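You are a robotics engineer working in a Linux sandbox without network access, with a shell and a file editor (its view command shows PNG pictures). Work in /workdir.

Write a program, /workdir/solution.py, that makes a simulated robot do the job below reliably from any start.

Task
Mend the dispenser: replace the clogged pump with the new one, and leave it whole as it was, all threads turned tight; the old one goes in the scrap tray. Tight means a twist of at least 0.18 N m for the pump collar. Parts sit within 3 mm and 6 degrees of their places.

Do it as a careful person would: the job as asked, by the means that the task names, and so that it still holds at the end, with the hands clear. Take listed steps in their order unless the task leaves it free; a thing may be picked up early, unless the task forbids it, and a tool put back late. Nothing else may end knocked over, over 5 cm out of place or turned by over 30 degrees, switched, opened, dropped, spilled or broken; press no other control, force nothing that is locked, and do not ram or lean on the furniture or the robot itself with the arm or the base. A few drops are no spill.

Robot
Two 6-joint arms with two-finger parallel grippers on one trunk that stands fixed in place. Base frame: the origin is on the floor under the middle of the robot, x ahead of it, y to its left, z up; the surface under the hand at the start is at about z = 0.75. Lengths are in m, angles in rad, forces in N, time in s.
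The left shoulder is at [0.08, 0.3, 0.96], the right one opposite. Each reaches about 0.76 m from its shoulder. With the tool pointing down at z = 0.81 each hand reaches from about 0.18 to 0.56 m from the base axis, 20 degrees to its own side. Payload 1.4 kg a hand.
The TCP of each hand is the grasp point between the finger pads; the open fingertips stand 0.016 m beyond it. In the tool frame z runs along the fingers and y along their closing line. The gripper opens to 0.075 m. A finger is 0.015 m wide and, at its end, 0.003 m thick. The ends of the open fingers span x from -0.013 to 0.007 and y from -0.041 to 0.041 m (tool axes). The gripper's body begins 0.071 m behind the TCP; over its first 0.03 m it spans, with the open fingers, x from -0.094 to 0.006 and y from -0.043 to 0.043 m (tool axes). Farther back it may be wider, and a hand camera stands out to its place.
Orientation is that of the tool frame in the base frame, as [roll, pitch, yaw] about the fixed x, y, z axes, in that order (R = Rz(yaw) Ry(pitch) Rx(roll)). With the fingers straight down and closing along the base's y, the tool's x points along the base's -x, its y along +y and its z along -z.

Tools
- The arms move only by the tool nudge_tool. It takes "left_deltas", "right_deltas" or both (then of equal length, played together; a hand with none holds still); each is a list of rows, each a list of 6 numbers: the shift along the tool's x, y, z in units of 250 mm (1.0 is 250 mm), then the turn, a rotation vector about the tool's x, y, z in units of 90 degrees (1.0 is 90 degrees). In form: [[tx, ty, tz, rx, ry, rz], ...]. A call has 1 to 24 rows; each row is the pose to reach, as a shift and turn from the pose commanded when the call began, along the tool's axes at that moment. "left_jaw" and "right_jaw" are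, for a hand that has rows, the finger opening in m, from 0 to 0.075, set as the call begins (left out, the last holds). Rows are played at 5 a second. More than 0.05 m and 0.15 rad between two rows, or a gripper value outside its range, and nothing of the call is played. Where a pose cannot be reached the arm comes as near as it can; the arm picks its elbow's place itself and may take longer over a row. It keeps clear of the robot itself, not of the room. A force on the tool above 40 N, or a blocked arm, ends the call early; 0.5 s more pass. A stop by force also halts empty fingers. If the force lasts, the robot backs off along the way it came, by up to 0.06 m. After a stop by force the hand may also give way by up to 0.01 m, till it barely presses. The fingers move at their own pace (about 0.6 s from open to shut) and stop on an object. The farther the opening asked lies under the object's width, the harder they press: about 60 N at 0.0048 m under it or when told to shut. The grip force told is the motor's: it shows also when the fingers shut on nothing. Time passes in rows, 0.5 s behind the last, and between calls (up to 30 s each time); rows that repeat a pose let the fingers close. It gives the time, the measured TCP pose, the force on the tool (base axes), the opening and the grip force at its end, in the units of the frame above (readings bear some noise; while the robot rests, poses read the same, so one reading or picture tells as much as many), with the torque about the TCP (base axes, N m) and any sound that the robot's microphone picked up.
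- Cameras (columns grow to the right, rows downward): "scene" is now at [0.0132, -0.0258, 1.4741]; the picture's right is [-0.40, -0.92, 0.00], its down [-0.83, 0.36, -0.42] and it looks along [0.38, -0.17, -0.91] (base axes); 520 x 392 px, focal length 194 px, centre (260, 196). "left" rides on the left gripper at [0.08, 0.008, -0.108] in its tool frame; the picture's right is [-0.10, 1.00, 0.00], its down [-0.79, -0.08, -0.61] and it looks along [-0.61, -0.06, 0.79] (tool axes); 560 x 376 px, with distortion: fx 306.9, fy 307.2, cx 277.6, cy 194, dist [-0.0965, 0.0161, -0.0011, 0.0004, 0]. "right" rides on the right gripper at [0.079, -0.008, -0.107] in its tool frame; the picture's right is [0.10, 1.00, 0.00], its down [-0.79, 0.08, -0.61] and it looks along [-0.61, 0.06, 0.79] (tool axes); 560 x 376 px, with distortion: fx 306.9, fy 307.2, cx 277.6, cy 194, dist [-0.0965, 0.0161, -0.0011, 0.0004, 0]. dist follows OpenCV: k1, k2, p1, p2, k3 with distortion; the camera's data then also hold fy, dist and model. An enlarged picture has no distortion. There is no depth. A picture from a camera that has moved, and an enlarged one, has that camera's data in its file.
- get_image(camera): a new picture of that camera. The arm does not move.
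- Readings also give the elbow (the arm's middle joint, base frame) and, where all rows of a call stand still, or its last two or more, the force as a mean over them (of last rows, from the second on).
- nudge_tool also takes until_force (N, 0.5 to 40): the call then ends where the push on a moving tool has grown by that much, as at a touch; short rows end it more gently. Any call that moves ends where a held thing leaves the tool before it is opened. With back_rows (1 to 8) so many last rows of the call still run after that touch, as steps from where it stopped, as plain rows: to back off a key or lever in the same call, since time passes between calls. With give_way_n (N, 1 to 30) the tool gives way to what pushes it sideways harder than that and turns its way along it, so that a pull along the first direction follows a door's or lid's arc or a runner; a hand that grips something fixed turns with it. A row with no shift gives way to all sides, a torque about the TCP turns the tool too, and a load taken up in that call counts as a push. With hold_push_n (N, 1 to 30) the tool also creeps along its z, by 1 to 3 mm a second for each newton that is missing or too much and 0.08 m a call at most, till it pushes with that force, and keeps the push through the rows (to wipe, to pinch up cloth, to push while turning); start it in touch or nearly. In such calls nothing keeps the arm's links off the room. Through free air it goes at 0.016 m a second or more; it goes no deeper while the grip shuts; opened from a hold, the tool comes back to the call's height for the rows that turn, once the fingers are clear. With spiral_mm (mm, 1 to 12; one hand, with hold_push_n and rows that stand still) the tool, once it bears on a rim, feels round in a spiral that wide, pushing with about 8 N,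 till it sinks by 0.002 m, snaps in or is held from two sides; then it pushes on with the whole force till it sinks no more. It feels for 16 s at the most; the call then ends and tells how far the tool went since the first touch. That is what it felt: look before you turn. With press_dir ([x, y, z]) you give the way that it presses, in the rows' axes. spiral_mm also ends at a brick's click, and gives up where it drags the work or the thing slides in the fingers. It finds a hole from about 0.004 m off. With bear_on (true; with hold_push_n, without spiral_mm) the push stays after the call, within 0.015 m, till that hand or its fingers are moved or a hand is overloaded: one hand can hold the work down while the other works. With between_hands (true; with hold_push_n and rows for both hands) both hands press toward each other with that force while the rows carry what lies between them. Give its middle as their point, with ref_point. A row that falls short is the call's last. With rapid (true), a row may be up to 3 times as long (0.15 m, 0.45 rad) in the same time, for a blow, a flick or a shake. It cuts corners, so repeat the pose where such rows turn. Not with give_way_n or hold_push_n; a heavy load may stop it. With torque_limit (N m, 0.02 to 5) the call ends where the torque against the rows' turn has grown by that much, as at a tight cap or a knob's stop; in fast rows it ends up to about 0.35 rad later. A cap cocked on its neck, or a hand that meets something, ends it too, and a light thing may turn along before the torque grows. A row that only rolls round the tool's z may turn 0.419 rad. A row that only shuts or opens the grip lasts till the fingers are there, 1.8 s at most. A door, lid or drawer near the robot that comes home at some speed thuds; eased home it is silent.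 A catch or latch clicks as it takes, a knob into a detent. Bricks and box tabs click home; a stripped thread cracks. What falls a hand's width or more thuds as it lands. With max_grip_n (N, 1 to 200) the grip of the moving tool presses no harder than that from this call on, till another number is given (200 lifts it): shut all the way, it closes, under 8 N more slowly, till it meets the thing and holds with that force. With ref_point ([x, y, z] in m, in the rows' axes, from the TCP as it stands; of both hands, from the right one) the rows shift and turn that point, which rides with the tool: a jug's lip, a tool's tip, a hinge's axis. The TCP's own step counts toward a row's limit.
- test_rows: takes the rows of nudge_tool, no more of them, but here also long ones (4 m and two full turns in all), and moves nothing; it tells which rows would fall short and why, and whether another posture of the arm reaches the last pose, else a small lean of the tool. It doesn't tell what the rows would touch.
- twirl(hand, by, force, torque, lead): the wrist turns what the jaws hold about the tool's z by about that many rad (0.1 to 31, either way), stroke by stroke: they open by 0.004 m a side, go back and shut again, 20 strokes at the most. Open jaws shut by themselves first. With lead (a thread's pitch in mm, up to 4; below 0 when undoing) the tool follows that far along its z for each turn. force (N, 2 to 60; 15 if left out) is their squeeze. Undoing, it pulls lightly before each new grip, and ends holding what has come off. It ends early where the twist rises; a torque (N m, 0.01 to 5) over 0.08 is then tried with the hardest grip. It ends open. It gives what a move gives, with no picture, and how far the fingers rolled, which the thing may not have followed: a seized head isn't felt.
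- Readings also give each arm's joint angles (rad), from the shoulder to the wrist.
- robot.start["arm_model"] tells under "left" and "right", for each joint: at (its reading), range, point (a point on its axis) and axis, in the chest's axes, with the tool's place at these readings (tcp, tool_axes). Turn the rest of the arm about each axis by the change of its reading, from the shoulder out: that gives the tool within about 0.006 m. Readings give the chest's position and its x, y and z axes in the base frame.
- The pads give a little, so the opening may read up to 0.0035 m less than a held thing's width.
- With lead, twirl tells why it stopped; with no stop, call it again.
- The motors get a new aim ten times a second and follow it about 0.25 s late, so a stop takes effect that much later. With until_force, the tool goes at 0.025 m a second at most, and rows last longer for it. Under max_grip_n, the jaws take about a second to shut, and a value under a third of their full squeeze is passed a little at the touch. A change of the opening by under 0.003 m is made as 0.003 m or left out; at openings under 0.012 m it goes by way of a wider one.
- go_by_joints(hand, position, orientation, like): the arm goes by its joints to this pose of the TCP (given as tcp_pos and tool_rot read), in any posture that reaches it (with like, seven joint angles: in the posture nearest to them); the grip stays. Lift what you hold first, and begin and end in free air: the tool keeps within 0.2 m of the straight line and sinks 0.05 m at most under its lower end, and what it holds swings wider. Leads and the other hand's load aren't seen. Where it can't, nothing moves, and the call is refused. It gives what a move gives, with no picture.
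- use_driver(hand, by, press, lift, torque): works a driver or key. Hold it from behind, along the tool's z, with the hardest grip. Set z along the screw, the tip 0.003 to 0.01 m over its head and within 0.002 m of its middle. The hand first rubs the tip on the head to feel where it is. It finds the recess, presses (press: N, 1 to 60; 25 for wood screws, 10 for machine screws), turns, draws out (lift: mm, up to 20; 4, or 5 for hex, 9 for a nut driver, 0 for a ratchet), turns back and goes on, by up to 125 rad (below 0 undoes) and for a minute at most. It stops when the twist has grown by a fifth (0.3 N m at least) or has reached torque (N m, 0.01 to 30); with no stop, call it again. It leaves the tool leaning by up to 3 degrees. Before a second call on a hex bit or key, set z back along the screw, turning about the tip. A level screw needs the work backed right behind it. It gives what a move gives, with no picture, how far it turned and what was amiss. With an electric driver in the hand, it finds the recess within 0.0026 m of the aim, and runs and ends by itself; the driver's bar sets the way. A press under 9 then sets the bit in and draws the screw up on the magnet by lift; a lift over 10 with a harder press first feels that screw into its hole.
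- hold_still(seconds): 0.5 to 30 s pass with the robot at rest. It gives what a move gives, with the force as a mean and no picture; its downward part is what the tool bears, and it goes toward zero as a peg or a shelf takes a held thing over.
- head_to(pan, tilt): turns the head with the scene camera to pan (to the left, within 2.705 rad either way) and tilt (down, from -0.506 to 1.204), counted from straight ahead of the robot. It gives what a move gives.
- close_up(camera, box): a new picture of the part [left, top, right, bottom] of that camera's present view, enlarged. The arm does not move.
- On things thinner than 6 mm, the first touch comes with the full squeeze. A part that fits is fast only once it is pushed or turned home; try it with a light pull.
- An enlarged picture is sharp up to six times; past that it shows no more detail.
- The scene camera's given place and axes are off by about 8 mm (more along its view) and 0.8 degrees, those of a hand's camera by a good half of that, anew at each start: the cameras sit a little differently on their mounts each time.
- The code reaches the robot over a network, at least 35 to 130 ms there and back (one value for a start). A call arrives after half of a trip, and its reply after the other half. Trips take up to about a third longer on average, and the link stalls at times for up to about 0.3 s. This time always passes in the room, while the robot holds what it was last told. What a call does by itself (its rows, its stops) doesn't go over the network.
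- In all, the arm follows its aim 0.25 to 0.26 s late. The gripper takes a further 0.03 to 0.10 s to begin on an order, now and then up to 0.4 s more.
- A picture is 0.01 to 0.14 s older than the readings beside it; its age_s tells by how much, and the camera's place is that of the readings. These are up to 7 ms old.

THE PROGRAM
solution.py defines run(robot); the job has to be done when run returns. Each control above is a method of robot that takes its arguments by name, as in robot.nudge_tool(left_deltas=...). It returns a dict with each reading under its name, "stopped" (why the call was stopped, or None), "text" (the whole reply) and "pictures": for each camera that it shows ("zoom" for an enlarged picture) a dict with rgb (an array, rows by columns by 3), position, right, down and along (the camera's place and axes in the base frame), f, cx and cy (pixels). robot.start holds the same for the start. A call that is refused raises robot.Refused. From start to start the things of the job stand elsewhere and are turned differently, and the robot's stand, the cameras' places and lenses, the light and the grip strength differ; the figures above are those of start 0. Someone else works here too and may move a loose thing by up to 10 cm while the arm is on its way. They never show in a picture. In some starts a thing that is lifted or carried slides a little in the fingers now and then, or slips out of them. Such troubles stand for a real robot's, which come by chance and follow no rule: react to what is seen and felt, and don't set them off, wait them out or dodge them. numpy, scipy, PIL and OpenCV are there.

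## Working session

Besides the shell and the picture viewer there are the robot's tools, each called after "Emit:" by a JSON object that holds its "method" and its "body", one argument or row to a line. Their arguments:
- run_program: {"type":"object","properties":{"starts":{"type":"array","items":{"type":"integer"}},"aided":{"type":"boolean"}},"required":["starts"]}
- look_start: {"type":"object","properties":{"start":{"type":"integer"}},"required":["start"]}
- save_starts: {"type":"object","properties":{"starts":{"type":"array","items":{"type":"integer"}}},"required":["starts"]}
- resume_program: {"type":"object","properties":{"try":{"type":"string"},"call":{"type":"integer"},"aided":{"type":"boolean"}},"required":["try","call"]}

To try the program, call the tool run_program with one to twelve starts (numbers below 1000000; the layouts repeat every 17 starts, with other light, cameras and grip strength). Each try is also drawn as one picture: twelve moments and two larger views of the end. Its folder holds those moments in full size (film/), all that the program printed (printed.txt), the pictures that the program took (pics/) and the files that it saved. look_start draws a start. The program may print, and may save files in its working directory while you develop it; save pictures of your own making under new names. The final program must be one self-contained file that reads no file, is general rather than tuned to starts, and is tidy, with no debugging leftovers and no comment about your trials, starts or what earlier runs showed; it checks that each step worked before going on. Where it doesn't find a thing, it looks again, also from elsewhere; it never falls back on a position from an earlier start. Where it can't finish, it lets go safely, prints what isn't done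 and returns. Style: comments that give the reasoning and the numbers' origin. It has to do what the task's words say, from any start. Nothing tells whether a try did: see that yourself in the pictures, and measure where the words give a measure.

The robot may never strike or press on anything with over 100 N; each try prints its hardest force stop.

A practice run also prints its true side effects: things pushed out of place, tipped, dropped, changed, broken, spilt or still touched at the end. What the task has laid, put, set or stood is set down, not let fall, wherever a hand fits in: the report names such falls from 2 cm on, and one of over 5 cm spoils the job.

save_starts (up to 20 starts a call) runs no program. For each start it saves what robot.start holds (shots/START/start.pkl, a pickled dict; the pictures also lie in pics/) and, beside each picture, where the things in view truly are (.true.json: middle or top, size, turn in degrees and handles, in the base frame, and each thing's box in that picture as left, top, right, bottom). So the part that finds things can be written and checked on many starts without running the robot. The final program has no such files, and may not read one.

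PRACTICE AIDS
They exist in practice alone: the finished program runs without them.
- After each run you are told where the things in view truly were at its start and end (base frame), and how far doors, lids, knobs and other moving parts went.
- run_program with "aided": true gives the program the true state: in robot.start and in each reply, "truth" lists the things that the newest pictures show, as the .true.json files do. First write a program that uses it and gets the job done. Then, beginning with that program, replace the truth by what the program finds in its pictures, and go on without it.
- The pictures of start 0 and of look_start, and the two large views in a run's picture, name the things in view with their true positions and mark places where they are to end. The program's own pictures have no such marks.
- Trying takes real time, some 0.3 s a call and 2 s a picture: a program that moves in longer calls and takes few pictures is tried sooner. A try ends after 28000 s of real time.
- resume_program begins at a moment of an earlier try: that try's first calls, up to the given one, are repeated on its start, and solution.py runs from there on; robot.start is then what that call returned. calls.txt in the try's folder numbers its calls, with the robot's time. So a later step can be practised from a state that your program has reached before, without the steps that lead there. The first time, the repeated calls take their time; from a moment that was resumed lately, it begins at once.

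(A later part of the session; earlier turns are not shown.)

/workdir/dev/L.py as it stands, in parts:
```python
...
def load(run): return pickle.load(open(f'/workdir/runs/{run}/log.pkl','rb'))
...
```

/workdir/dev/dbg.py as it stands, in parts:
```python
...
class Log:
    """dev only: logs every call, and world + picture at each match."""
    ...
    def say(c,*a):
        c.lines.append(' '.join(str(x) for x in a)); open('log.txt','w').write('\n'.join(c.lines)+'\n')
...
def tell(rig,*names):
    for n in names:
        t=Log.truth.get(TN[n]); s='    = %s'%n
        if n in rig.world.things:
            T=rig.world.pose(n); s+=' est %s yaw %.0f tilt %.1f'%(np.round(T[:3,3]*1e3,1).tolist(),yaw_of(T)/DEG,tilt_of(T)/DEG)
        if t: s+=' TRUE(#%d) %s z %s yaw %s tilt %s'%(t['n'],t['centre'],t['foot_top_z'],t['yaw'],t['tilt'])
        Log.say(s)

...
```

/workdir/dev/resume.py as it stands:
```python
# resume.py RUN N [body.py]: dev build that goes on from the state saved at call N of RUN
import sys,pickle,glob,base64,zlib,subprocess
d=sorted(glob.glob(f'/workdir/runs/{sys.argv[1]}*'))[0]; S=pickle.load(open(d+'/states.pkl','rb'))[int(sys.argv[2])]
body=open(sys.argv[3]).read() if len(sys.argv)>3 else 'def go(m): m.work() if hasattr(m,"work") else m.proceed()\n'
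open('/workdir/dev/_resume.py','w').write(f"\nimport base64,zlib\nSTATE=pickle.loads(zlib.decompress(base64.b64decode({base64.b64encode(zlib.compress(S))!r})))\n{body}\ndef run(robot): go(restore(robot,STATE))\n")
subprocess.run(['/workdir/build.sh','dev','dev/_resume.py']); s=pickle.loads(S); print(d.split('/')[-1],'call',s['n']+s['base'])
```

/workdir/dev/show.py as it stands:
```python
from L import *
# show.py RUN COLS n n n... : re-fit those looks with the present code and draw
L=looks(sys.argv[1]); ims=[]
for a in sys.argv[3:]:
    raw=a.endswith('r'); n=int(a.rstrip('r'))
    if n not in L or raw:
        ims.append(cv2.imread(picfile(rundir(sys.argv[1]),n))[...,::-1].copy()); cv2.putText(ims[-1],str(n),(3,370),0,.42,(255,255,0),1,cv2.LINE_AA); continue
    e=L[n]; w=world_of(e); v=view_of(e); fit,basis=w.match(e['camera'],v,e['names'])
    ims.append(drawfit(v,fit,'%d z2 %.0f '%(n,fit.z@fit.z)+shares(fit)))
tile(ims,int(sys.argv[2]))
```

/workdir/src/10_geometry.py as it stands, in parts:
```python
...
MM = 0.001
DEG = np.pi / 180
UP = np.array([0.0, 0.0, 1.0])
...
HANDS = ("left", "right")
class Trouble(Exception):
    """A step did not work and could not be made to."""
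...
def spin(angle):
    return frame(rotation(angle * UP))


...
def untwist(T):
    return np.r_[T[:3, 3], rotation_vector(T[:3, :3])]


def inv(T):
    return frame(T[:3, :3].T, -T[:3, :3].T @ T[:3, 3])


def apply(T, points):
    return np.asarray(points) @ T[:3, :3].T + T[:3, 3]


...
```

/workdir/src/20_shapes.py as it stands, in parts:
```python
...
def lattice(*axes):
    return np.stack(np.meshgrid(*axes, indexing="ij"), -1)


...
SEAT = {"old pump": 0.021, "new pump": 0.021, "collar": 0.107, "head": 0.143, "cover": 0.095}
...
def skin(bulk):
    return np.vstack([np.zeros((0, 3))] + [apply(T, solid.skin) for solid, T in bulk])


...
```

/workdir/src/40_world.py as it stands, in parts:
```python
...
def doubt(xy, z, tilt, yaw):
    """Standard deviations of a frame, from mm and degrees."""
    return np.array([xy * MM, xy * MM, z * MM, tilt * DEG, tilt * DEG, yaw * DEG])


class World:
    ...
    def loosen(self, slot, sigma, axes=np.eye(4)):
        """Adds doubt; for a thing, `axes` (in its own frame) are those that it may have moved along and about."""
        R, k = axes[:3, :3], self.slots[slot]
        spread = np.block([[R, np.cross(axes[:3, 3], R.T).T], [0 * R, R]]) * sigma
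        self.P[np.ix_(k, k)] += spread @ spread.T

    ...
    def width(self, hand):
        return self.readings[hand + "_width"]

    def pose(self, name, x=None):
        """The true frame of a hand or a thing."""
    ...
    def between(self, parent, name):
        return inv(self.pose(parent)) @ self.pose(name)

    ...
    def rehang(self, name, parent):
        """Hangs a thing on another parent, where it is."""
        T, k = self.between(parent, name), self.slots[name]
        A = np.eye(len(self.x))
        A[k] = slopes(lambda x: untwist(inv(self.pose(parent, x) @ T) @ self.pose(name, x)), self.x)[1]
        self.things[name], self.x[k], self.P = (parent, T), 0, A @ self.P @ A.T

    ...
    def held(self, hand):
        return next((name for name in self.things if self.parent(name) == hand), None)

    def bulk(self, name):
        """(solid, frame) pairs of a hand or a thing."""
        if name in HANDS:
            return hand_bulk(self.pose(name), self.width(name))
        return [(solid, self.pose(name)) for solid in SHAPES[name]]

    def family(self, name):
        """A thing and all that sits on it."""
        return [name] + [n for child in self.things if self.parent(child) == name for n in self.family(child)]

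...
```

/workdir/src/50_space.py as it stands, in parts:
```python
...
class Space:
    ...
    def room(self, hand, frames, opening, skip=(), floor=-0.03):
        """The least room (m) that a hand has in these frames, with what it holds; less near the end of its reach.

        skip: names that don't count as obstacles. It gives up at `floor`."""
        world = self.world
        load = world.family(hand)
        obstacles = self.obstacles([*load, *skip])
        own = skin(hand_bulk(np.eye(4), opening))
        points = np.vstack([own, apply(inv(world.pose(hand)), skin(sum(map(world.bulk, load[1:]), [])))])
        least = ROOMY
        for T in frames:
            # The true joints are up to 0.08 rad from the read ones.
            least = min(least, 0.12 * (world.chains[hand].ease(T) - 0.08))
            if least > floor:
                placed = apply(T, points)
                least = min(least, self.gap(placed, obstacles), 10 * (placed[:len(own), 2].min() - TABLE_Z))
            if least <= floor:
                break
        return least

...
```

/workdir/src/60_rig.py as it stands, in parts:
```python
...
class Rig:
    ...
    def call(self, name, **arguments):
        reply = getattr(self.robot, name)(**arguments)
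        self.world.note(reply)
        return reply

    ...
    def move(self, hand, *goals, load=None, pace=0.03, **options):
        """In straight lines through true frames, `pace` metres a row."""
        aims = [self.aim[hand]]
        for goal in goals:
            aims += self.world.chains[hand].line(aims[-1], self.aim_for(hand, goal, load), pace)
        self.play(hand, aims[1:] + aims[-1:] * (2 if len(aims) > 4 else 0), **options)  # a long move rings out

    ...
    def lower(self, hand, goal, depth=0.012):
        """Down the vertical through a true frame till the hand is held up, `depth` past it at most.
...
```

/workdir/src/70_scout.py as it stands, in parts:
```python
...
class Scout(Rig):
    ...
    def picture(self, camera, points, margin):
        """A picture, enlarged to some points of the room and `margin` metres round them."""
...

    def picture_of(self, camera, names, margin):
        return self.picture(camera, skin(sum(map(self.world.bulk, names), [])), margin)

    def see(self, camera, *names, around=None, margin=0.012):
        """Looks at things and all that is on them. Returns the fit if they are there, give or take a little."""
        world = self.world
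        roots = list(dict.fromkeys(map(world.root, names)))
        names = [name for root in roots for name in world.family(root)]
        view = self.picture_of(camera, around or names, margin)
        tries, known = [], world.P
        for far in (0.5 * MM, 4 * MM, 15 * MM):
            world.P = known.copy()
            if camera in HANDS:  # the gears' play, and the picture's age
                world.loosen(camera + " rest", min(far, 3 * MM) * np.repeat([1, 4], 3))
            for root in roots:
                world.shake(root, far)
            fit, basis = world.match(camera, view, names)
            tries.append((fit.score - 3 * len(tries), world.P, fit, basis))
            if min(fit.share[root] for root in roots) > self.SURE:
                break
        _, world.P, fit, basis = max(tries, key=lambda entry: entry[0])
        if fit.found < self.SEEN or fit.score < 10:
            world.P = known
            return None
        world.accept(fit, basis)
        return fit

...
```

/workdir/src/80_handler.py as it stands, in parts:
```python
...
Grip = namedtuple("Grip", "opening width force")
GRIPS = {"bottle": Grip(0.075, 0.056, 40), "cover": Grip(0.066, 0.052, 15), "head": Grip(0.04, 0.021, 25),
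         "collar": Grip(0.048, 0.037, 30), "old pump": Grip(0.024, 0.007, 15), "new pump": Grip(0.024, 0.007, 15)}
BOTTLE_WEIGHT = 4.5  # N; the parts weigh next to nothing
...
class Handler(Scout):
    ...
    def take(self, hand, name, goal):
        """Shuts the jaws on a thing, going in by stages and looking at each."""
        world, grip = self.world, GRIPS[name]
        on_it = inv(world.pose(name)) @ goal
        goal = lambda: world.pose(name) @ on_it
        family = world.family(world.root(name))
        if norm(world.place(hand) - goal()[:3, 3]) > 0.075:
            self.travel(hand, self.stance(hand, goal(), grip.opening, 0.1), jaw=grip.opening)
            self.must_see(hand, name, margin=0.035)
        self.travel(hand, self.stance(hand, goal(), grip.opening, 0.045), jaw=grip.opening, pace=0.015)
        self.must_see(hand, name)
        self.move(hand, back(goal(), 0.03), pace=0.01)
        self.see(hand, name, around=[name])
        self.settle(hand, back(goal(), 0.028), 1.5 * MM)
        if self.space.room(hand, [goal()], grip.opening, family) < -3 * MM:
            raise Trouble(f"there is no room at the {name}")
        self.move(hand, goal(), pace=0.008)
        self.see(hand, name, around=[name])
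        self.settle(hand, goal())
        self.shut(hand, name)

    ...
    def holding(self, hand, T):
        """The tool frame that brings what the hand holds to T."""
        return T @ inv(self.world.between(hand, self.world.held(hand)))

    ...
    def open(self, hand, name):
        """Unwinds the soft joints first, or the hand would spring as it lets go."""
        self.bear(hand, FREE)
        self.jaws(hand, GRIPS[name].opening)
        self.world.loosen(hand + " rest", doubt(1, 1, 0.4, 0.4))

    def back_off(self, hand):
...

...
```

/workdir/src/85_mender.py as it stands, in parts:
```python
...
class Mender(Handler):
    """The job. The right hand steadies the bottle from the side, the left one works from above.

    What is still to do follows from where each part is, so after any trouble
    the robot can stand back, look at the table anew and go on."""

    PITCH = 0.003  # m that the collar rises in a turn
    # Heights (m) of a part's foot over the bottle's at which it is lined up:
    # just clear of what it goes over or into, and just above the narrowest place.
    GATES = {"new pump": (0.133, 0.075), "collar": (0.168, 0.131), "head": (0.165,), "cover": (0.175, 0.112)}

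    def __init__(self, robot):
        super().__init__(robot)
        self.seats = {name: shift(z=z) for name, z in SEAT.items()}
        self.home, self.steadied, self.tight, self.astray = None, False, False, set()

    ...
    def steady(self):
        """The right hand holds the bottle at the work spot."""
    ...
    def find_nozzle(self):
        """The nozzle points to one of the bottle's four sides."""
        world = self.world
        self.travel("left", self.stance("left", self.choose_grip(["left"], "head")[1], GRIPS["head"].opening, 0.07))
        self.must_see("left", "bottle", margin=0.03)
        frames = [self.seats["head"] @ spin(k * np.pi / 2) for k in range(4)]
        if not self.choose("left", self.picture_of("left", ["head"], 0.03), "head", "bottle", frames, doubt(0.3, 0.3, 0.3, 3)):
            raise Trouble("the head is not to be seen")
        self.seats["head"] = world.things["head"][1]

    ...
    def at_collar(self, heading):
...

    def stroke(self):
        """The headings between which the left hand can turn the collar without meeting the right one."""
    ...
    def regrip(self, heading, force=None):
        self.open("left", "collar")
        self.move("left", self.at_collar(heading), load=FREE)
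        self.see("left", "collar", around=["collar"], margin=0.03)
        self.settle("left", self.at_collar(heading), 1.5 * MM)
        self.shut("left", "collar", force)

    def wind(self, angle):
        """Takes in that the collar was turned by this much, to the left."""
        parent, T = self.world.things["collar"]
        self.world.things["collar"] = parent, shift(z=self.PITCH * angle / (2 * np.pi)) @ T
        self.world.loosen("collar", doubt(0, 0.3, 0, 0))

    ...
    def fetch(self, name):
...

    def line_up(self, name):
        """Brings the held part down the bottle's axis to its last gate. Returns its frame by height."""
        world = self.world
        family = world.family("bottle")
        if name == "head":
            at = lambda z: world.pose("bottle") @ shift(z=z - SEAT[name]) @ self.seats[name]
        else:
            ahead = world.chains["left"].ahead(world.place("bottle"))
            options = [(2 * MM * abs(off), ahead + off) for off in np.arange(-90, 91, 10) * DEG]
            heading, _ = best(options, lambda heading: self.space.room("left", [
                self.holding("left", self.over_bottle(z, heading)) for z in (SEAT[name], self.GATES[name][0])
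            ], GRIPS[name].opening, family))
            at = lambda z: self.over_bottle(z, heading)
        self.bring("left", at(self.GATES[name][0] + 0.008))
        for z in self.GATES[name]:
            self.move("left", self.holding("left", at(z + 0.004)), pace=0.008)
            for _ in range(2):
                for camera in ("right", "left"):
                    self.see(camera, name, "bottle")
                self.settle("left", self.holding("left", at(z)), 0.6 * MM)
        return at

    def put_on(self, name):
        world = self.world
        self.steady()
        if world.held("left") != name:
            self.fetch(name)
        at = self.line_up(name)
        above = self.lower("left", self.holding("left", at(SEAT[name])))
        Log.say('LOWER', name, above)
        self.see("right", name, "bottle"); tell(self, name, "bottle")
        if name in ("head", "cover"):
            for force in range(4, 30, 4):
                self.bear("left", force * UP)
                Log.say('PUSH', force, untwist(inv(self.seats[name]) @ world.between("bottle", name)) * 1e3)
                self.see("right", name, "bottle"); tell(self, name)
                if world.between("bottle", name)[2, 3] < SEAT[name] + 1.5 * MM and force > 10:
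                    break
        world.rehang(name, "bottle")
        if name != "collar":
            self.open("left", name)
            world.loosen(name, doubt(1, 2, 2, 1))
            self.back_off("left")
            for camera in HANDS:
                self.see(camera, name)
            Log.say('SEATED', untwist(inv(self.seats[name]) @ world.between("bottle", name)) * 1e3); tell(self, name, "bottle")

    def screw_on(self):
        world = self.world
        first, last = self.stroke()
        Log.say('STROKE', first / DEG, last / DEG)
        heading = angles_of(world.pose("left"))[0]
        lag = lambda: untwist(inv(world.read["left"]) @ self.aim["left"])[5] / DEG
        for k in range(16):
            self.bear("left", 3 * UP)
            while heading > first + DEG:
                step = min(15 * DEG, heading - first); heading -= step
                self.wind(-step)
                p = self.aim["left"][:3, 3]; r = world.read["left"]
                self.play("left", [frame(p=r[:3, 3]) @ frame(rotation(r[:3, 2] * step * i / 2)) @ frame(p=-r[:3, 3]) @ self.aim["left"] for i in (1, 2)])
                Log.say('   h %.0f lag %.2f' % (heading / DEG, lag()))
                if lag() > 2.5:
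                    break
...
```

```bash
cd /workdir; grep '^X' runs/018*/log.txt | cut -c1-220
```

```text
X 0 turned 0.3 lag 0.94 Mz 0.06 j6 0.05 F [0.1, -0.5, 0.6] w 36.5 g 60 collar -71.0 0.857 bottle -146.0 
X 1 turned 1.0 lag 1.25 Mz 0.06 j6 0.01 F [-0.5, 1.1, -0.4] w 36.5 g 59 collar -71.0 0.857 bottle -146.0 
X 2 turned 2.2 lag 1.05 Mz 0.07 j6 0.05 F [0.1, 0.5, 0.4] w 36.5 g 60 collar -73.0 0.857 bottle -146.0 
X 3 turned 3.0 lag 1.24 Mz 0.07 j6 0.00 F [-1.1, 0.5, -0.1] w 36.5 g 60 collar -73.0 0.857 bottle -146.0 
X 4 turned 4.4 lag 0.82 Mz 0.08 j6 0.05 F [-0.5, 0.2, 0.9] w 36.5 g 60 collar -75.0 0.857 bottle -146.0 
X 5 turned 5.0 lag 1.25 Mz 0.08 j6 0.11 F [1.0, -1.2, 0.7] w 36.5 g 60 collar -75.0 0.857 bottle -146.0 
X 6 turned 5.9 lag 1.32 Mz 0.06 j6 0.09 F [1.1, -0.5, 1.2] w 36.5 g 59 collar -76.0 0.857 bottle -146.0 
X 7 turned 6.9 lag 1.29 Mz 0.15 j6 0.26 F [2.5, -0.4, 0.0] w 36.5 g 61 collar -77.0 0.857 bottle -146.0 
X 8 turned 7.8 lag 1.43 Mz 0.13 j6 0.15 F [0.9, -0.1, 1.0] w 36.5 g 60 collar -78.0 0.857 bottle -146.0 
X 9 turned 8.8 lag 1.41 Mz 0.08 j6 -0.11 F [-4.1, 2.6, 0.4] w 36.5 g 60 collar -79.0 0.857 bottle -146.0 
X 10 turned 9.3 lag 1.94 Mz 0.12 j6 0.12 F [0.3, -0.4, 0.3] w 36.5 g 60 collar -80.0 0.857 bottle -146.0 
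X 11 turned 10.4 lag 1.86 Mz 0.20 j6 0.09 F [-2.9, 0.2, -0.2] w 36.5 g 60 collar -81.0 0.857 bottle -146.0 
X 12 turned 12.2 lag 2.03 Mz 0.20 j6 0.13 F [-1.8, -0.7, 1.1] w 36.5 g 59 collar -83.0 0.857 bottle -146.0 
X 13 turned 13.8 lag 2.43 Mz 0.25 j6 0.18 F [-1.8, 0.1, 0.2] w 36.5 g 60 collar -84.0 0.857 bottle -147.0 
X 14 turned 15.2 lag 3.04 Mz 0.47 j6 0.55 F [1.6, -1.0, 1.4] w 36.5 g 60 collar -86.0 0.857 bottle -147.0 
X 15 turned 16.9 lag 3.32 Mz 0.57 j6 0.38 F [-4.3, 0.9, 1.2] w 36.5 g 60 collar -87.0 0.857 bottle -147.0 
X 16 turned 18.0 lag 4.23 Mz 0.51 j6 0.49 F [-0.7, -0.9, 0.3] w 36.5 g 60 collar -88.0 0.857 bottle -147.0 
X 17 turned 19.5 lag 4.73 Mz 0.60 j6 0.66 F [0.8, -2.0, 0.3] w 36.5 g 60 collar -90.0 0.857 bottle -147.0 
X 18 turned 21.0 lag 5.22 Mz 0.68 j6 0.79 F [2.0, -1.9, 0.1] w 36.5 g 60 collar -91.0 0.857 bottle -147.0 
X 19 turned 22.2 lag 6.07 Mz 0.98 j6 0.83 F [-4.4, -1.3, -0.3] w 36.5 g 60 collar -92.0 0.857 bottle -148.0 
X 20 turned 23.6 lag 6.58 Mz 0.84 j6 0.85 F [-0.3, -1.9, 0.1] w 36.5 g 60 collar -93.0 0.857 bottle -148.0 
X 21 turned 25.3 lag 6.90 Mz 0.98 j6 0.91 F [-2.7, -1.6, 0.0] w 36.5 g 60 collar -95.0 0.857 bottle -148.0 
X 22 turned 26.8 lag 7.46 Mz 0.98 j6 1.06 F [0.7, -3.0, 0.1] w 36.5 g 60 collar -96.0 0.857 bottle -148.0 
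X 23 turned 28.1 lag 8.14 Mz 1.05 j6 1.09 F [0.6, -1.0, 0.1] w 36.5 g 59 collar -97.0 0.857 bottle -149.0 
X 24 turned 30.5 lag 7.73 Mz 1.11 j6 0.94 F [-4.0, 0.6, 0.4] w 36.9 g 60 collar -97.0 0.857 bottle -149.0 
X 25 turned 32.1 lag 8.08 Mz 1.02 j6 1.07 F [0.8, -1.5, -0.1] w 36.9 g 60 collar -98.0 0.857 bottle -149.0 
X 26 turned 34.7 lag 7.56 Mz 0.93 j6 0.93 F [-0.5, -1.2, 0.3] w 36.9 g 60 collar -98.0 0.857 bottle -149.0 
X 27 turned 37.0 lag 7.26 Mz 0.85 j6 0.90 F [1.2, -0.6, -0.1] w 36.9 g 60 collar -98.0 0.857 bottle -149.0 
X 28 turned 39.6 lag 6.59 Mz 0.76 j6 0.57 F [-3.9, 2.0, -0.4] w 36.9 g 60 collar -98.0 0.857 bottle -149.0 
X 29 turned 42.6 lag 5.60 Mz 0.53 j6 0.54 F [0.6, 0.0, 0.7] w 36.9 g 60 collar -98.0 0.857 bottle -149.0 
X 30 turned 45.7 lag 4.48 Mz 0.44 j6 0.50 F [2.1, -0.1, -0.4] w 36.5 g 58 collar -98.0 0.857 bottle -149.0 
X 31 turned 47.4 lag 4.81 Mz 0.57 j6 0.74 F [2.9, -3.0, 0.9] w 36.1 g 57 collar -98.0 0.857 bottle -149.0 
X 32 turned 49.1 lag 5.09 Mz 0.58 j6 0.62 F [0.3, -1.1, -0.3] w 36.1 g 57 collar -99.0 0.857 bottle -149.0 
X 33 turned 50.7 lag 5.49 Mz 0.72 j6 0.81 F [3.4, -0.6, 2.9] w 36.1 g 57 collar -99.0 0.857 bottle -149.0 
X 34 turned 52.5 lag 5.75 Mz 0.71 j6 0.74 F [-0.1, -1.2, 0.5] w 35.7 g 56 collar -99.0 0.857 bottle -149.0 
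X 35 turned 53.3 lag 6.95 Mz 0.86 j6 0.96 F [1.7, -1.9, 0.7] w 35.7 g 56 collar -99.0 0.857 bottle -149.0 
X 36 turned 54.6 lag 7.67 Mz 0.96 j6 1.02 F [-0.4, -2.0, -0.2] w 35.7 g 56 collar -99.0 0.857 bottle -149.0 
X 37 turned 55.6 lag 8.64 Mz 1.08 j6 1.15 F [0.6, -1.6, -0.7] w 35.7 g 56 collar -100.0 0.857 bottle -149.0 
X 38 turned 56.8 lag 9.44 Mz 1.15 j6 1.27 F [2.2, -2.2, -0.1] w 35.7 g 57 collar -100.0 0.857 bottle -149.0 
X 39 turned 57.9 lag 10.35 Mz 1.31 j6 1.45 F [1.3, -3.2, 1.2] w 35.7 g 56 collar -101.0 0.857 bottle -150.0 
X 40 turned 59.4 lag 10.86 Mz 1.38 j6 1.49 F [1.6, -2.2, 1.4] w 35.7 g 56 collar -102.0 0.857 bottle -150.0 
X 41 turned 61.8 lag 10.44 Mz 1.22 j6 1.41 F [4.8, -2.6, 1.2] w 36.1 g 58 collar -103.0 0.857 bottle -150.0 
X 42 turned 65.6 lag 8.67 Mz 1.13 j6 1.37 F [5.2, -4.0, 1.9] w 36.5 g 59 collar -103.0 0.857 bottle -150.0 
X 43 turned 67.8 lag 8.47 Mz 1.04 j6 1.13 F [3.1, -1.4, 2.9] w 36.5 g 59 collar -103.0 0.857 bottle -150.0 
X 44 turned 73.2 lag 4.99 Mz 0.42 j6 0.51 F [2.8, -1.7, 3.2] w 35.7 g 56 collar -103.0 0.857 bottle -150.0 
```

```bash
cd /workdir; grep -E 'look' runs/017*/log.txt | awk '{n=substr($1,2)+0; if(n>=287&&n<=379)print}' | cut -c1-110 | uniq -w 5 | head -40; cd dev; python3 show.py 017 3 364 365 371 372 379 387
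```

```text
 #287 look left x1.5 z2 1 new pump 0.96/160
 #289 look left x1.5 z2 0 new pump 0.95/162
 #291 look right x1.0 z2 0 new pump 1.00/13 bottle 0.88/122
 #292 look left x1.5 z2 1 new pump 0.96/162 bottle 0.72/117
 #297 look right x1.0 z2 1 new pump 0.88/16 bottle 0.90/122
 #298 look left x1.5 z2 0 new pump 0.95/162 bottle 0.75/121
 #304 look right x1.0 z2 0 new pump 0.95/19 bottle 0.90/122
 #305 look left x1.5 z2 1 new pump 0.94/135 bottle 0.62/183
 #310 look right x1.0 z2 0 new pump 0.95/19 bottle 0.89/121
 #311 look left x1.5 z2 0 new pump 0.95/133 bottle 0.67/185
 #328 look right x1.0 z2 0 new pump 0.96/25 bottle 0.91/121
 #332 look left x1.9 z2 1 bottle 0.70/173 new pump 0.97/136
 #333 look right x1.0 z2 1 bottle 0.91/122 new pump 0.94/33
 #335 look left x2.0 z2 0 collar 0.89/155
 #337 look left x2.9 z2 1 collar 0.88/278
 #339 look left x2.7 z2 0 collar 0.89/276
 #342 look left x2.3 z2 0 collar 0.87/263
 #349 look left x2.3 z2 1 collar 0.96/203
 #351 look left x2.3 z2 0 collar 0.93/202
 #353 look right x1.0 z2 0 collar 0.40/5 bottle 0.91/122 new pump 0.97/32
 #354 look left x1.4 z2 1 collar 0.96/120 bottle 0.58/127 new pump 0.76/63
 #359 look right x1.0 z2 0 collar 0.89/9 bottle 0.91/122 new pump 0.91/32
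 #360 look left x1.4 z2 0 collar 0.93/120 bottle 0.64/130 new pump 0.84/56
 #365 look right x1.0 z2 0 collar 0.71/14 bottle 0.86/122 new pump 0.95/22
 #366 look left x1.4 z2 0 collar 0.93/120 bottle 0.59/124 new pump 0.82/28
 #371 look right x1.0 z2 0 collar 0.93/15 bottle 0.88/122 new pump 1.00/15
 #372 look left x1.4 z2 0 collar 0.91/120 bottle 0.59/125 new pump 0.78/23
 #379 look right x1.0 z2 0 collar 0.65/23 bottle 0.92/122 new pump 1.00/1Traceback (most recent call last):
  File "/workdir/dev/show.py", line 7, in <module>
    ims.append(cv2.imread(picfile(rundir(sys.argv[1]),n))[...,::-1].copy()); cv2.putText(ims[-1],str(n),(3,370),0,.42,(255,255,0),1,cv2.LINE_AA); continue
                          ~~~~~~~^^^^^^^^^^^^^^^^^^^^^^^
  File "/workdir/dev/L.py", line 24, in picfile
    return _files[d][n]
           ~~~~~~~~~^^^
KeyError: 364
```

```bash
cd /workdir/dev; python3 show.py 017 3 297 298 359 371 372 387
```

```text
(no output)
```

View /workdir/m.png

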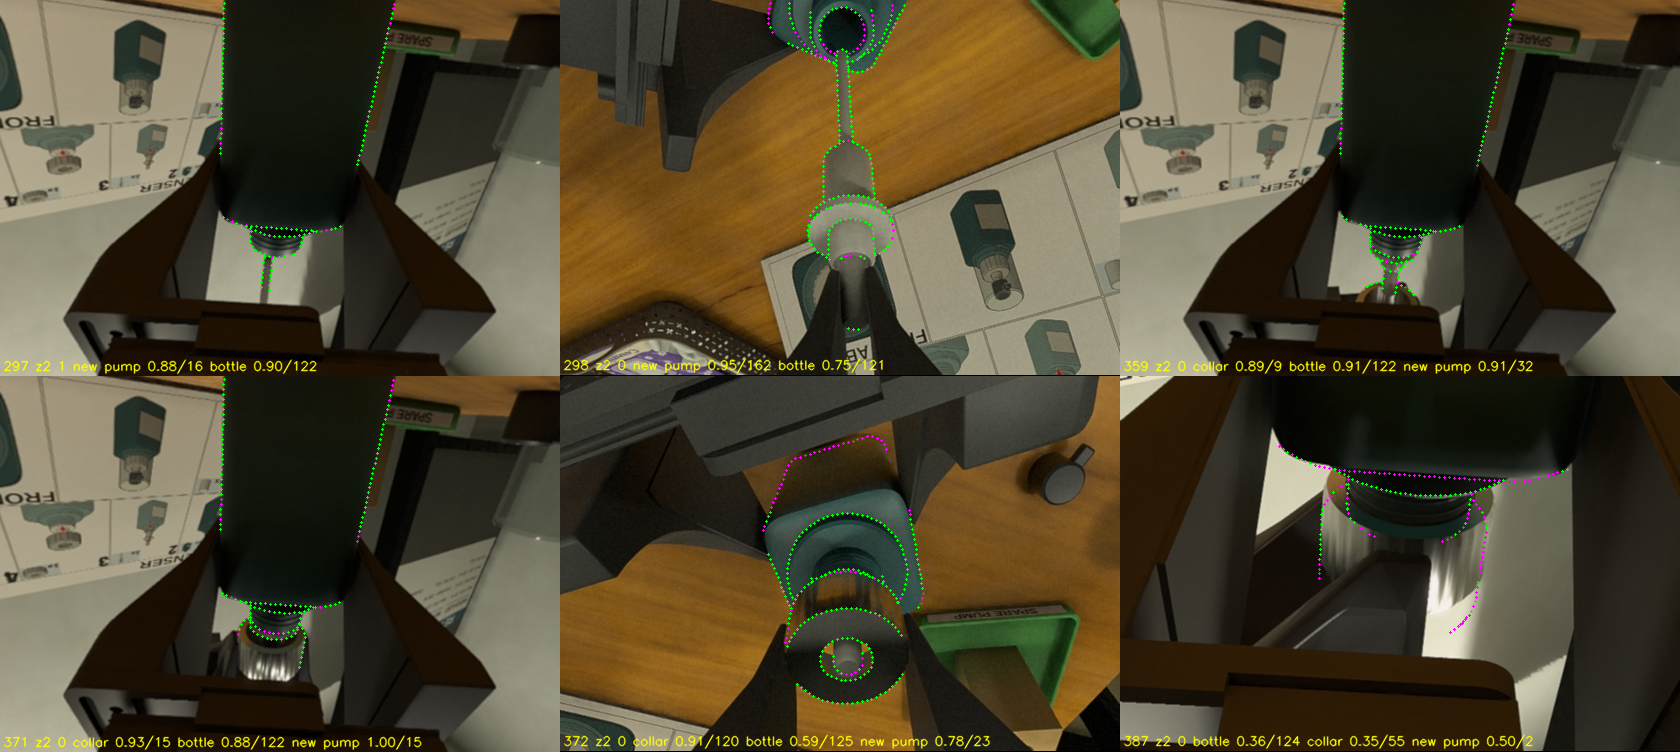

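```bash
cd /workdir; python3 - <<'E'
p='src/70_scout.py'; s=open(p).read()
s=s.replace('''        """Looks at things and all that is on them. Returns the fit if they are there, give or take a little."""''','''        """Looks at things and all that is on them. Returns the fit if they are there, give or take a little.

        around: points to enlarge the picture to, if not to all of these things."""''')
s=s.replace('''        view = self.picture_of(camera, around or names, margin)
''','''        view = self.picture(camera, world.skin(*names) if around is None else around, margin)
''')
s=s.replace('''    def picture_of(self, camera, names, margin):
        return self.picture(camera, skin(sum(map(self.world.bulk, names), [])), margin)

''','')
open(p,'w').write(s)
p='src/40_world.py'; s=open(p).read()
s=s.replace('''    def family(self, name):''','''    def skin(self, *names):
        return skin([pair for name in names for pair in self.bulk(name)])

    def family(self, name):''')
open(p,'w').write(s)
p='src/50_space.py'; s=open(p).read()
s=s.replace("skin(sum(map(world.bulk, load[1:]), []))","world.skin(*load[1:])")
open(p,'w').write(s)
p='src/80_handler.py'; s=open(p).read()
s=s.replace("around=[name]","around=world.skin(name)")
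open(p,'w').write(s)
p='src/85_mender.py'; s=open(p).read()
s=s.replace('self.picture_of("left", ["head"], 0.03)','self.picture("left", world.skin("head"), 0.03)')
s=s.replace('around=["collar"], margin=0.03','around=self.world.skin("collar"), margin=0.03')
s=s.replace("doubt(0, 0.3, 0, 0))","doubt(0, 0.4, 0, 0))")
s=s.replace('''                for camera in ("right", "left"):
                    self.see(camera, name, "bottle")
''','''                for camera, margin in (("right", 0.015), ("left", 0.025)):
                    self.see(camera, name, "bottle", around=self.neck(), margin=margin)
''')
s=s.replace('''    def line_up(self, name):''','''    def neck(self):
        """Points round the top of the dispenser."""
        return apply(self.world.pose("bottle"), lattice([-0.02, 0.02], [-0.02, 0.02], [0.095, 0.175]).reshape(-1, 3))

    def line_up(self, name):''')
i=s.index('    def put_on(self, name):')
s=s[:i]+'''    def put_on(self, name):
        world = self.world
        self.steady()
        if world.held("left") != name:
            self.fetch(name)
        at = self.line_up(name)
        z = SEAT[name] + self.THREAD * (name == "collar")
        above = lambda: world.between("bottle", name)[2, 3] - z
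        self.lower("left", self.holding("left", at(z)))
        Log.say('LOWER', name, above())
        self.see("right", name, "bottle", around=self.neck()); tell(self, name, "bottle")
        if name == "collar":
            for k in range(8):
                if above() < 3 * MM:
                    break
                self.move("left", self.holding("left", at(z + above()) @ spin((-1) ** k * 12 * DEG)), load=4 * UP)
                Log.say('WRIGGLE', above())
        if name in ("head", "cover"):
            for force in range(4, 30, 4):
                self.move("left", self.holding("left", at(z + above())), load=force * UP, pace=0.008)
                self.see("right", name, "bottle", around=self.neck())
                Log.say('PUSH', force, untwist(inv(self.seats[name]) @ world.between("bottle", name)) * 1e3); tell(self, name)
                if above() < 1.5 * MM and force > 10:
                    break
        self.open("left", name)
        world.rehang(name, "bottle")
        world.loosen(name, doubt(1, 2, 2, 1))
        self.back_off("left")
        for camera in HANDS:
            self.see(camera, name, around=self.neck())
        Log.say('SEATED', untwist(inv(self.seats[name]) @ world.between("bottle", name)) * 1e3); tell(self, name, "bottle")

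    def screw_on(self):
        """Turns the collar down in steps, small ones once it begins to bite, until the twist is well over 0.18 N m."""
        world = self.world
        first, heading = stroke = self.stroke()
        self.take("left", "collar", self.at_collar(heading))
        twist = 0
        for _ in range(150):  # three turns take about 70 steps
            step = 15 * DEG if twist < self.BITES else 4 * DEG
            if heading - step < first - 5 * DEG:
                heading = stroke[1]
                self.regrip(heading)
            heading -= step
            self.wind(-step)
            self.move("left", self.at_collar(heading), load=3 * UP)
            if abs(world.width("left") - GRIPS["collar"].width) > 2.5 * MM:
                raise Trouble("the fingers slid off the collar")
            twist = world.readings["left_moment"][2]
            if twist > self.BITES:
                twist = self.call("hold_still", seconds=1)["left_moment"][2]
                if twist > self.TIGHT:
                    break
        else:
            raise Trouble("the collar does not get tight")
        self.open("left", "collar")
        self.back_off("left")
        world.loosen("collar", doubt(0.3, 2, 1, 0))
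        for camera in HANDS:
            self.see(camera, "collar", around=self.neck())
        Log.say('SEATED', untwist(inv(self.seats["collar"]) @ world.between("bottle", "collar")) * 1e3); tell(self, "collar", "bottle")
        self.tight = True
'''
s=s.replace('''    PITCH = 0.003  # m that the collar rises in a turn
''','''    PITCH, THREAD = 0.003, 0.009  # m that the collar rises in a turn, and in all till it is free
    # N m as read. The wrist's friction reads up to 0.15, so at TIGHT the collar has 0.3 and more.
    BITES, TIGHT = 0.17, 0.45
''')
open(p,'w').write(s)
p='src/80_handler.py'; s=open(p).read()
s=s.replace('Grip(0.048, 0.037, 30)','Grip(0.048, 0.037, 45)')
open(p,'w').write(s)
E
python3 dev/resume.py 017 333
```

```text
1750 solution.py
017_start6 call 333
```

Emit:
{"method": "resume_program", "body": {
  "try": "017_start6",
  "call": 333,
  "aided": true
}}

```text
start 6: the program ran to its end; ended at 834 s after 322 calls; force stops 0; side effects: none; picture: runs/019_start6/film.png
truly, at the start (base frame, m): hand wash dispenser middle [0.408, 0.053, 0.81], turned -99.0 degrees; new pump middle [0.451, 0.292, 0.826], turned -67.0 degrees; pump head middle [0.404, 0.054, 0.904], turned -99.0 degrees; pump collar middle [0.408, 0.053, 0.867], turned -99.0 degrees; dust cover middle [0.408, 0.053, 0.884], turned -99.0 degrees; disp scrap top [0.37, -0.369, 0.754], turned -59.0 degrees; green spares tray middle [0.451, 0.292, 0.793], turned -67.0 degrees; scrap tray middle [0.37, -0.369, 0.759], turned -59.0 degrees; crumpled wet wipe middle [0.644, -0.276, 0.762], its own corners [[0.578, -0.237, 0.778], [0.61, -0.313, 0.753], [0.68, -0.33, 0.77], [0.669, -0.233, 0.753]], 54% lying open; fresh wet wipe middle [0.69, -0.391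, 0.76], its own corners [[0.614, -0.372, 0.76], [0.615, -0.41, 0.76], [0.765, -0.41, 0.76], [0.764, -0.372, 0.76]], 65% lying open; pack of wet wipes middle [0.69, -0.392, 0.759]; leaflet middle [0.678, 0.12, 0.883], turned -93.0 degrees; plastic basket middle [0.723, -0.343, 0.788], turned -90.0 degrees; folded wet wipe middle [0.758, -0.27, 0.755], its own corners [[0.725, -0.232, 0.753], [0.724, -0.232, 0.753], [0.725, -0.233, 0.754], [0.726, -0.232, 0.754]], 27% lying open
truly, at the end (base frame, m): hand wash dispenser middle [0.396, 0.056, 0.81], turned -94.0 degrees; new pump middle [0.397, 0.057, 0.839], turned -43.0 degrees; pump head middle [0.392, 0.057, 0.904], turned -94.0 degrees; pump collar middle [0.396, 0.056, 0.867], turned -21.0 degrees; dust cover middle [0.396, 0.056, 0.884], turned -140.0 degrees; clogged pump middle [0.375, -0.35, 0.764], turned 37.0 degrees; disp scrap top [0.369, -0.369, 0.754], turned -59.0 degrees; scrap tray middle [0.369, -0.369, 0.759], turned -59.0 degrees; green spares tray middle [0.45, 0.292, 0.793], turned -67.0 degrees
```

```bash
cd /workdir; grep -E '^>>|    =|LOWER|SEATED|STROKE|PUSH|WRIG|hold_|sound|click' runs/019*/log.txt | cut -c1-190 | head -70
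```

```text
>> put_on collar @0 t445
>> fetch collar @0 t445
>> line_up collar @16 t462
LOWER collar 0.0004187561471789003
    = collar est [370.0, 141.4, 866.0] yaw -103 tilt 0.1 TRUE(#41) [0.361, 0.151, 0.877] z [0.866, 0.887] yaw -60.0 tilt 0
    = bottle est [370.7, 141.3, 750.0] yaw -58 tilt 0.0 TRUE(#41) [0.362, 0.151, 0.811] z [0.75, 0.871] yaw -146.0 tilt 0
SEATED [  -0.16   -1.2     8.59   -2.69   -2.49 -781.43]
    = collar est [369.8, 141.1, 865.6] yaw -103 tilt 0.2 TRUE(#46) [0.362, 0.151, 0.877] z [0.866, 0.887] yaw -60.0 tilt 0
    = bottle est [370.9, 141.6, 750.0] yaw -58 tilt 0.0 TRUE(#46) [0.362, 0.151, 0.811] z [0.75, 0.871] yaw -146.0 tilt 0
    = collar est [369.8, 141.1, 865.6] yaw -103 tilt 0.2 TRUE(#46) [0.362, 0.151, 0.877] z [0.866, 0.887] yaw -60.0 tilt 0
>> screw_on  @46 t489
 #174 t665 hold_ r  {'seconds': 1} p [352.8, 129.2, 823.3] F [0.0, 0.2, 5.5] Mz -0.13 w 57.4 g 35 
 #176 t668 hold_ r  {'seconds': 1} p [352.9, 129.1, 823.2] F [-0.2, 0.7, 4.0] Mz -0.22 w 57.4 g 35 
 #178 t670 hold_ r  {'seconds': 1} p [353.0, 129.0, 823.2] F [0.4, 1.6, 5.8] Mz -0.26 w 57.4 g 34 
 #180 t672 hold_ r  {'seconds': 1} p [353.0, 129.0, 823.2] F [0.4, 1.9, 5.9] Mz -0.25 w 57.4 g 35 
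 #182 t675 hold_ r  {'seconds': 1} p [353.2, 128.7, 823.3] F [-0.9, 1.2, 5.0] Mz -0.43 w 57.4 g 35 
SEATED [  -0.17   -0.69    0.     -6.09   -8.07 -792.44]
    = collar est [370.9, 140.6, 857.0] yaw -101 tilt 0.6 TRUE(#187) [0.362, 0.149, 0.867] z [0.857, 0.878] yaw -74.0 tilt 0
    = bottle est [371.6, 140.8, 750.0] yaw -55 tilt 0.0 TRUE(#187) [0.362, 0.149, 0.81] z [0.75, 0.871] yaw -147.0 tilt 0
>> put_on head @187 t679
>> fetch head @187 t679
>> line_up head @198 t694
LOWER head -0.0009590118044313367
    = head est [372.5, 141.1, 892.9] yaw -147 tilt 0.2 TRUE(#217) [0.361, 0.153, 0.904] z [0.893, 0.915] yaw -146.0 tilt 1
    = bottle est [372.7, 141.4, 750.0] yaw -57 tilt 0.0 TRUE(#217) [0.362, 0.149, 0.81] z [0.75, 0.871] yaw -147.0 tilt 0
PUSH 4 [ 0.86  0.11  0.15 13.43 -1.75  6.47]
    = head est [371.7, 140.2, 893.2] yaw -147 tilt 0.8 TRUE(#219) [0.361, 0.153, 0.904] z [0.893, 0.915] yaw -147.0 tilt 0
PUSH 8 [ 0.91  0.07  0.19  6.21 -4.81 -0.18]
    = head est [371.4, 140.1, 893.2] yaw -147 tilt 0.5 TRUE(#221) [0.361, 0.153, 0.904] z [0.893, 0.915] yaw -147.0 tilt 0
PUSH 12 [ 0.84  0.05  0.12  0.39 -7.98  3.25]
    = head est [371.4, 140.2, 893.1] yaw -147 tilt 0.5 TRUE(#223) [0.361, 0.153, 0.904] z [0.893, 0.915] yaw -147.0 tilt 1
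SEATED [-0.23 -0.13  1.28 11.19 -1.48 10.44]
    = head est [372.5, 141.0, 894.3] yaw -147 tilt 0.7 TRUE(#228) [0.361, 0.153, 0.904] z [0.893, 0.915] yaw -147.0 tilt 0
    = bottle est [372.3, 140.6, 750.0] yaw -58 tilt 0.0 TRUE(#228) [0.362, 0.149, 0.81] z [0.75, 0.871] yaw -147.0 tilt 0
    = head est [372.5, 141.0, 894.3] yaw -147 tilt 0.7 TRUE(#228) [0.361, 0.153, 0.904] z [0.893, 0.915] yaw -147.0 tilt 0
>> put_on cover @228 t723
>> fetch cover @228 t723
>> line_up cover @244 t742
LOWER cover 0.0006650814318327203
    = cover est [373.7, 139.1, 846.4] yaw -105 tilt 0.3 TRUE(#275) [0.363, 0.149, 0.885] z [0.846, 0.924] yaw 166.0 tilt 0
    = bottle est [371.2, 138.7, 750.0] yaw -58 tilt 0.0 TRUE(#275) [0.362, 0.149, 0.81] z [0.75, 0.871] yaw -147.0 tilt 0
PUSH 4 [   0.74    2.63    1.9     7.21    3.68 -826.01]
    = cover est [373.5, 139.2, 846.9] yaw -105 tilt 0.4 TRUE(#277) [0.363, 0.149, 0.885] z [0.846, 0.925] yaw 166.0 tilt 0
PUSH 8 [   0.79    2.58    2.      4.27    3.06 -822.37]
    = cover est [373.3, 138.9, 847.0] yaw -105 tilt 0.2 TRUE(#279) [0.363, 0.149, 0.885] z [0.846, 0.925] yaw 166.0 tilt 0
PUSH 12 [   0.6     3.28    2.5     7.57    3.16 -820.7 ]
    = cover est [373.5, 139.1, 847.5] yaw -105 tilt 0.4 TRUE(#281) [0.363, 0.149, 0.885] z [0.846, 0.924] yaw 166.0 tilt 0
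PUSH 16 [   0.54    3.41    2.27    7.76    3.33 -824.49]
    = cover est [373.4, 139.2, 847.3] yaw -105 tilt 0.4 TRUE(#283) [0.363, 0.149, 0.885] z [0.846, 0.924] yaw 166.0 tilt 0
PUSH 20 [  -0.23    3.1    -3.61    4.34    8.26 -828.67]
    = cover est [372.5, 139.6, 841.4] yaw -105 tilt 0.5 TRUE(#285) [0.362, 0.149, 0.884] z [0.845, 0.923] yaw 167.0 tilt 0
SEATED [   0.52    1.83   -1.34   17.62    3.5  -830.36]
    = cover est [373.8, 139.6, 843.7] yaw -106 tilt 1.0 TRUE(#290) [0.363, 0.149, 0.884] z [0.845, 0.923] yaw 167.0 tilt 0
    = bottle est [372.0, 139.0, 750.0] yaw -58 tilt 0.0 TRUE(#290) [0.363, 0.149, 0.81] z [0.75, 0.871] yaw -147.0 tilt 0
    = cover est [373.8, 139.6, 843.7] yaw -106 tilt 1.0 TRUE(#290) [0.363, 0.149, 0.884] z [0.845, 0.923] yaw 167.0 tilt 0
>> release  @291 t794
>> carry_bottle  @294 t800
>> set_down right @305 t810
    = bottle est [401.3, 50.2, 750.0] yaw -5 tilt 0.0 TRUE(#319) [0.396, 0.056, 0.81] z [0.75, 0.871] yaw -94.0 tilt 0
```

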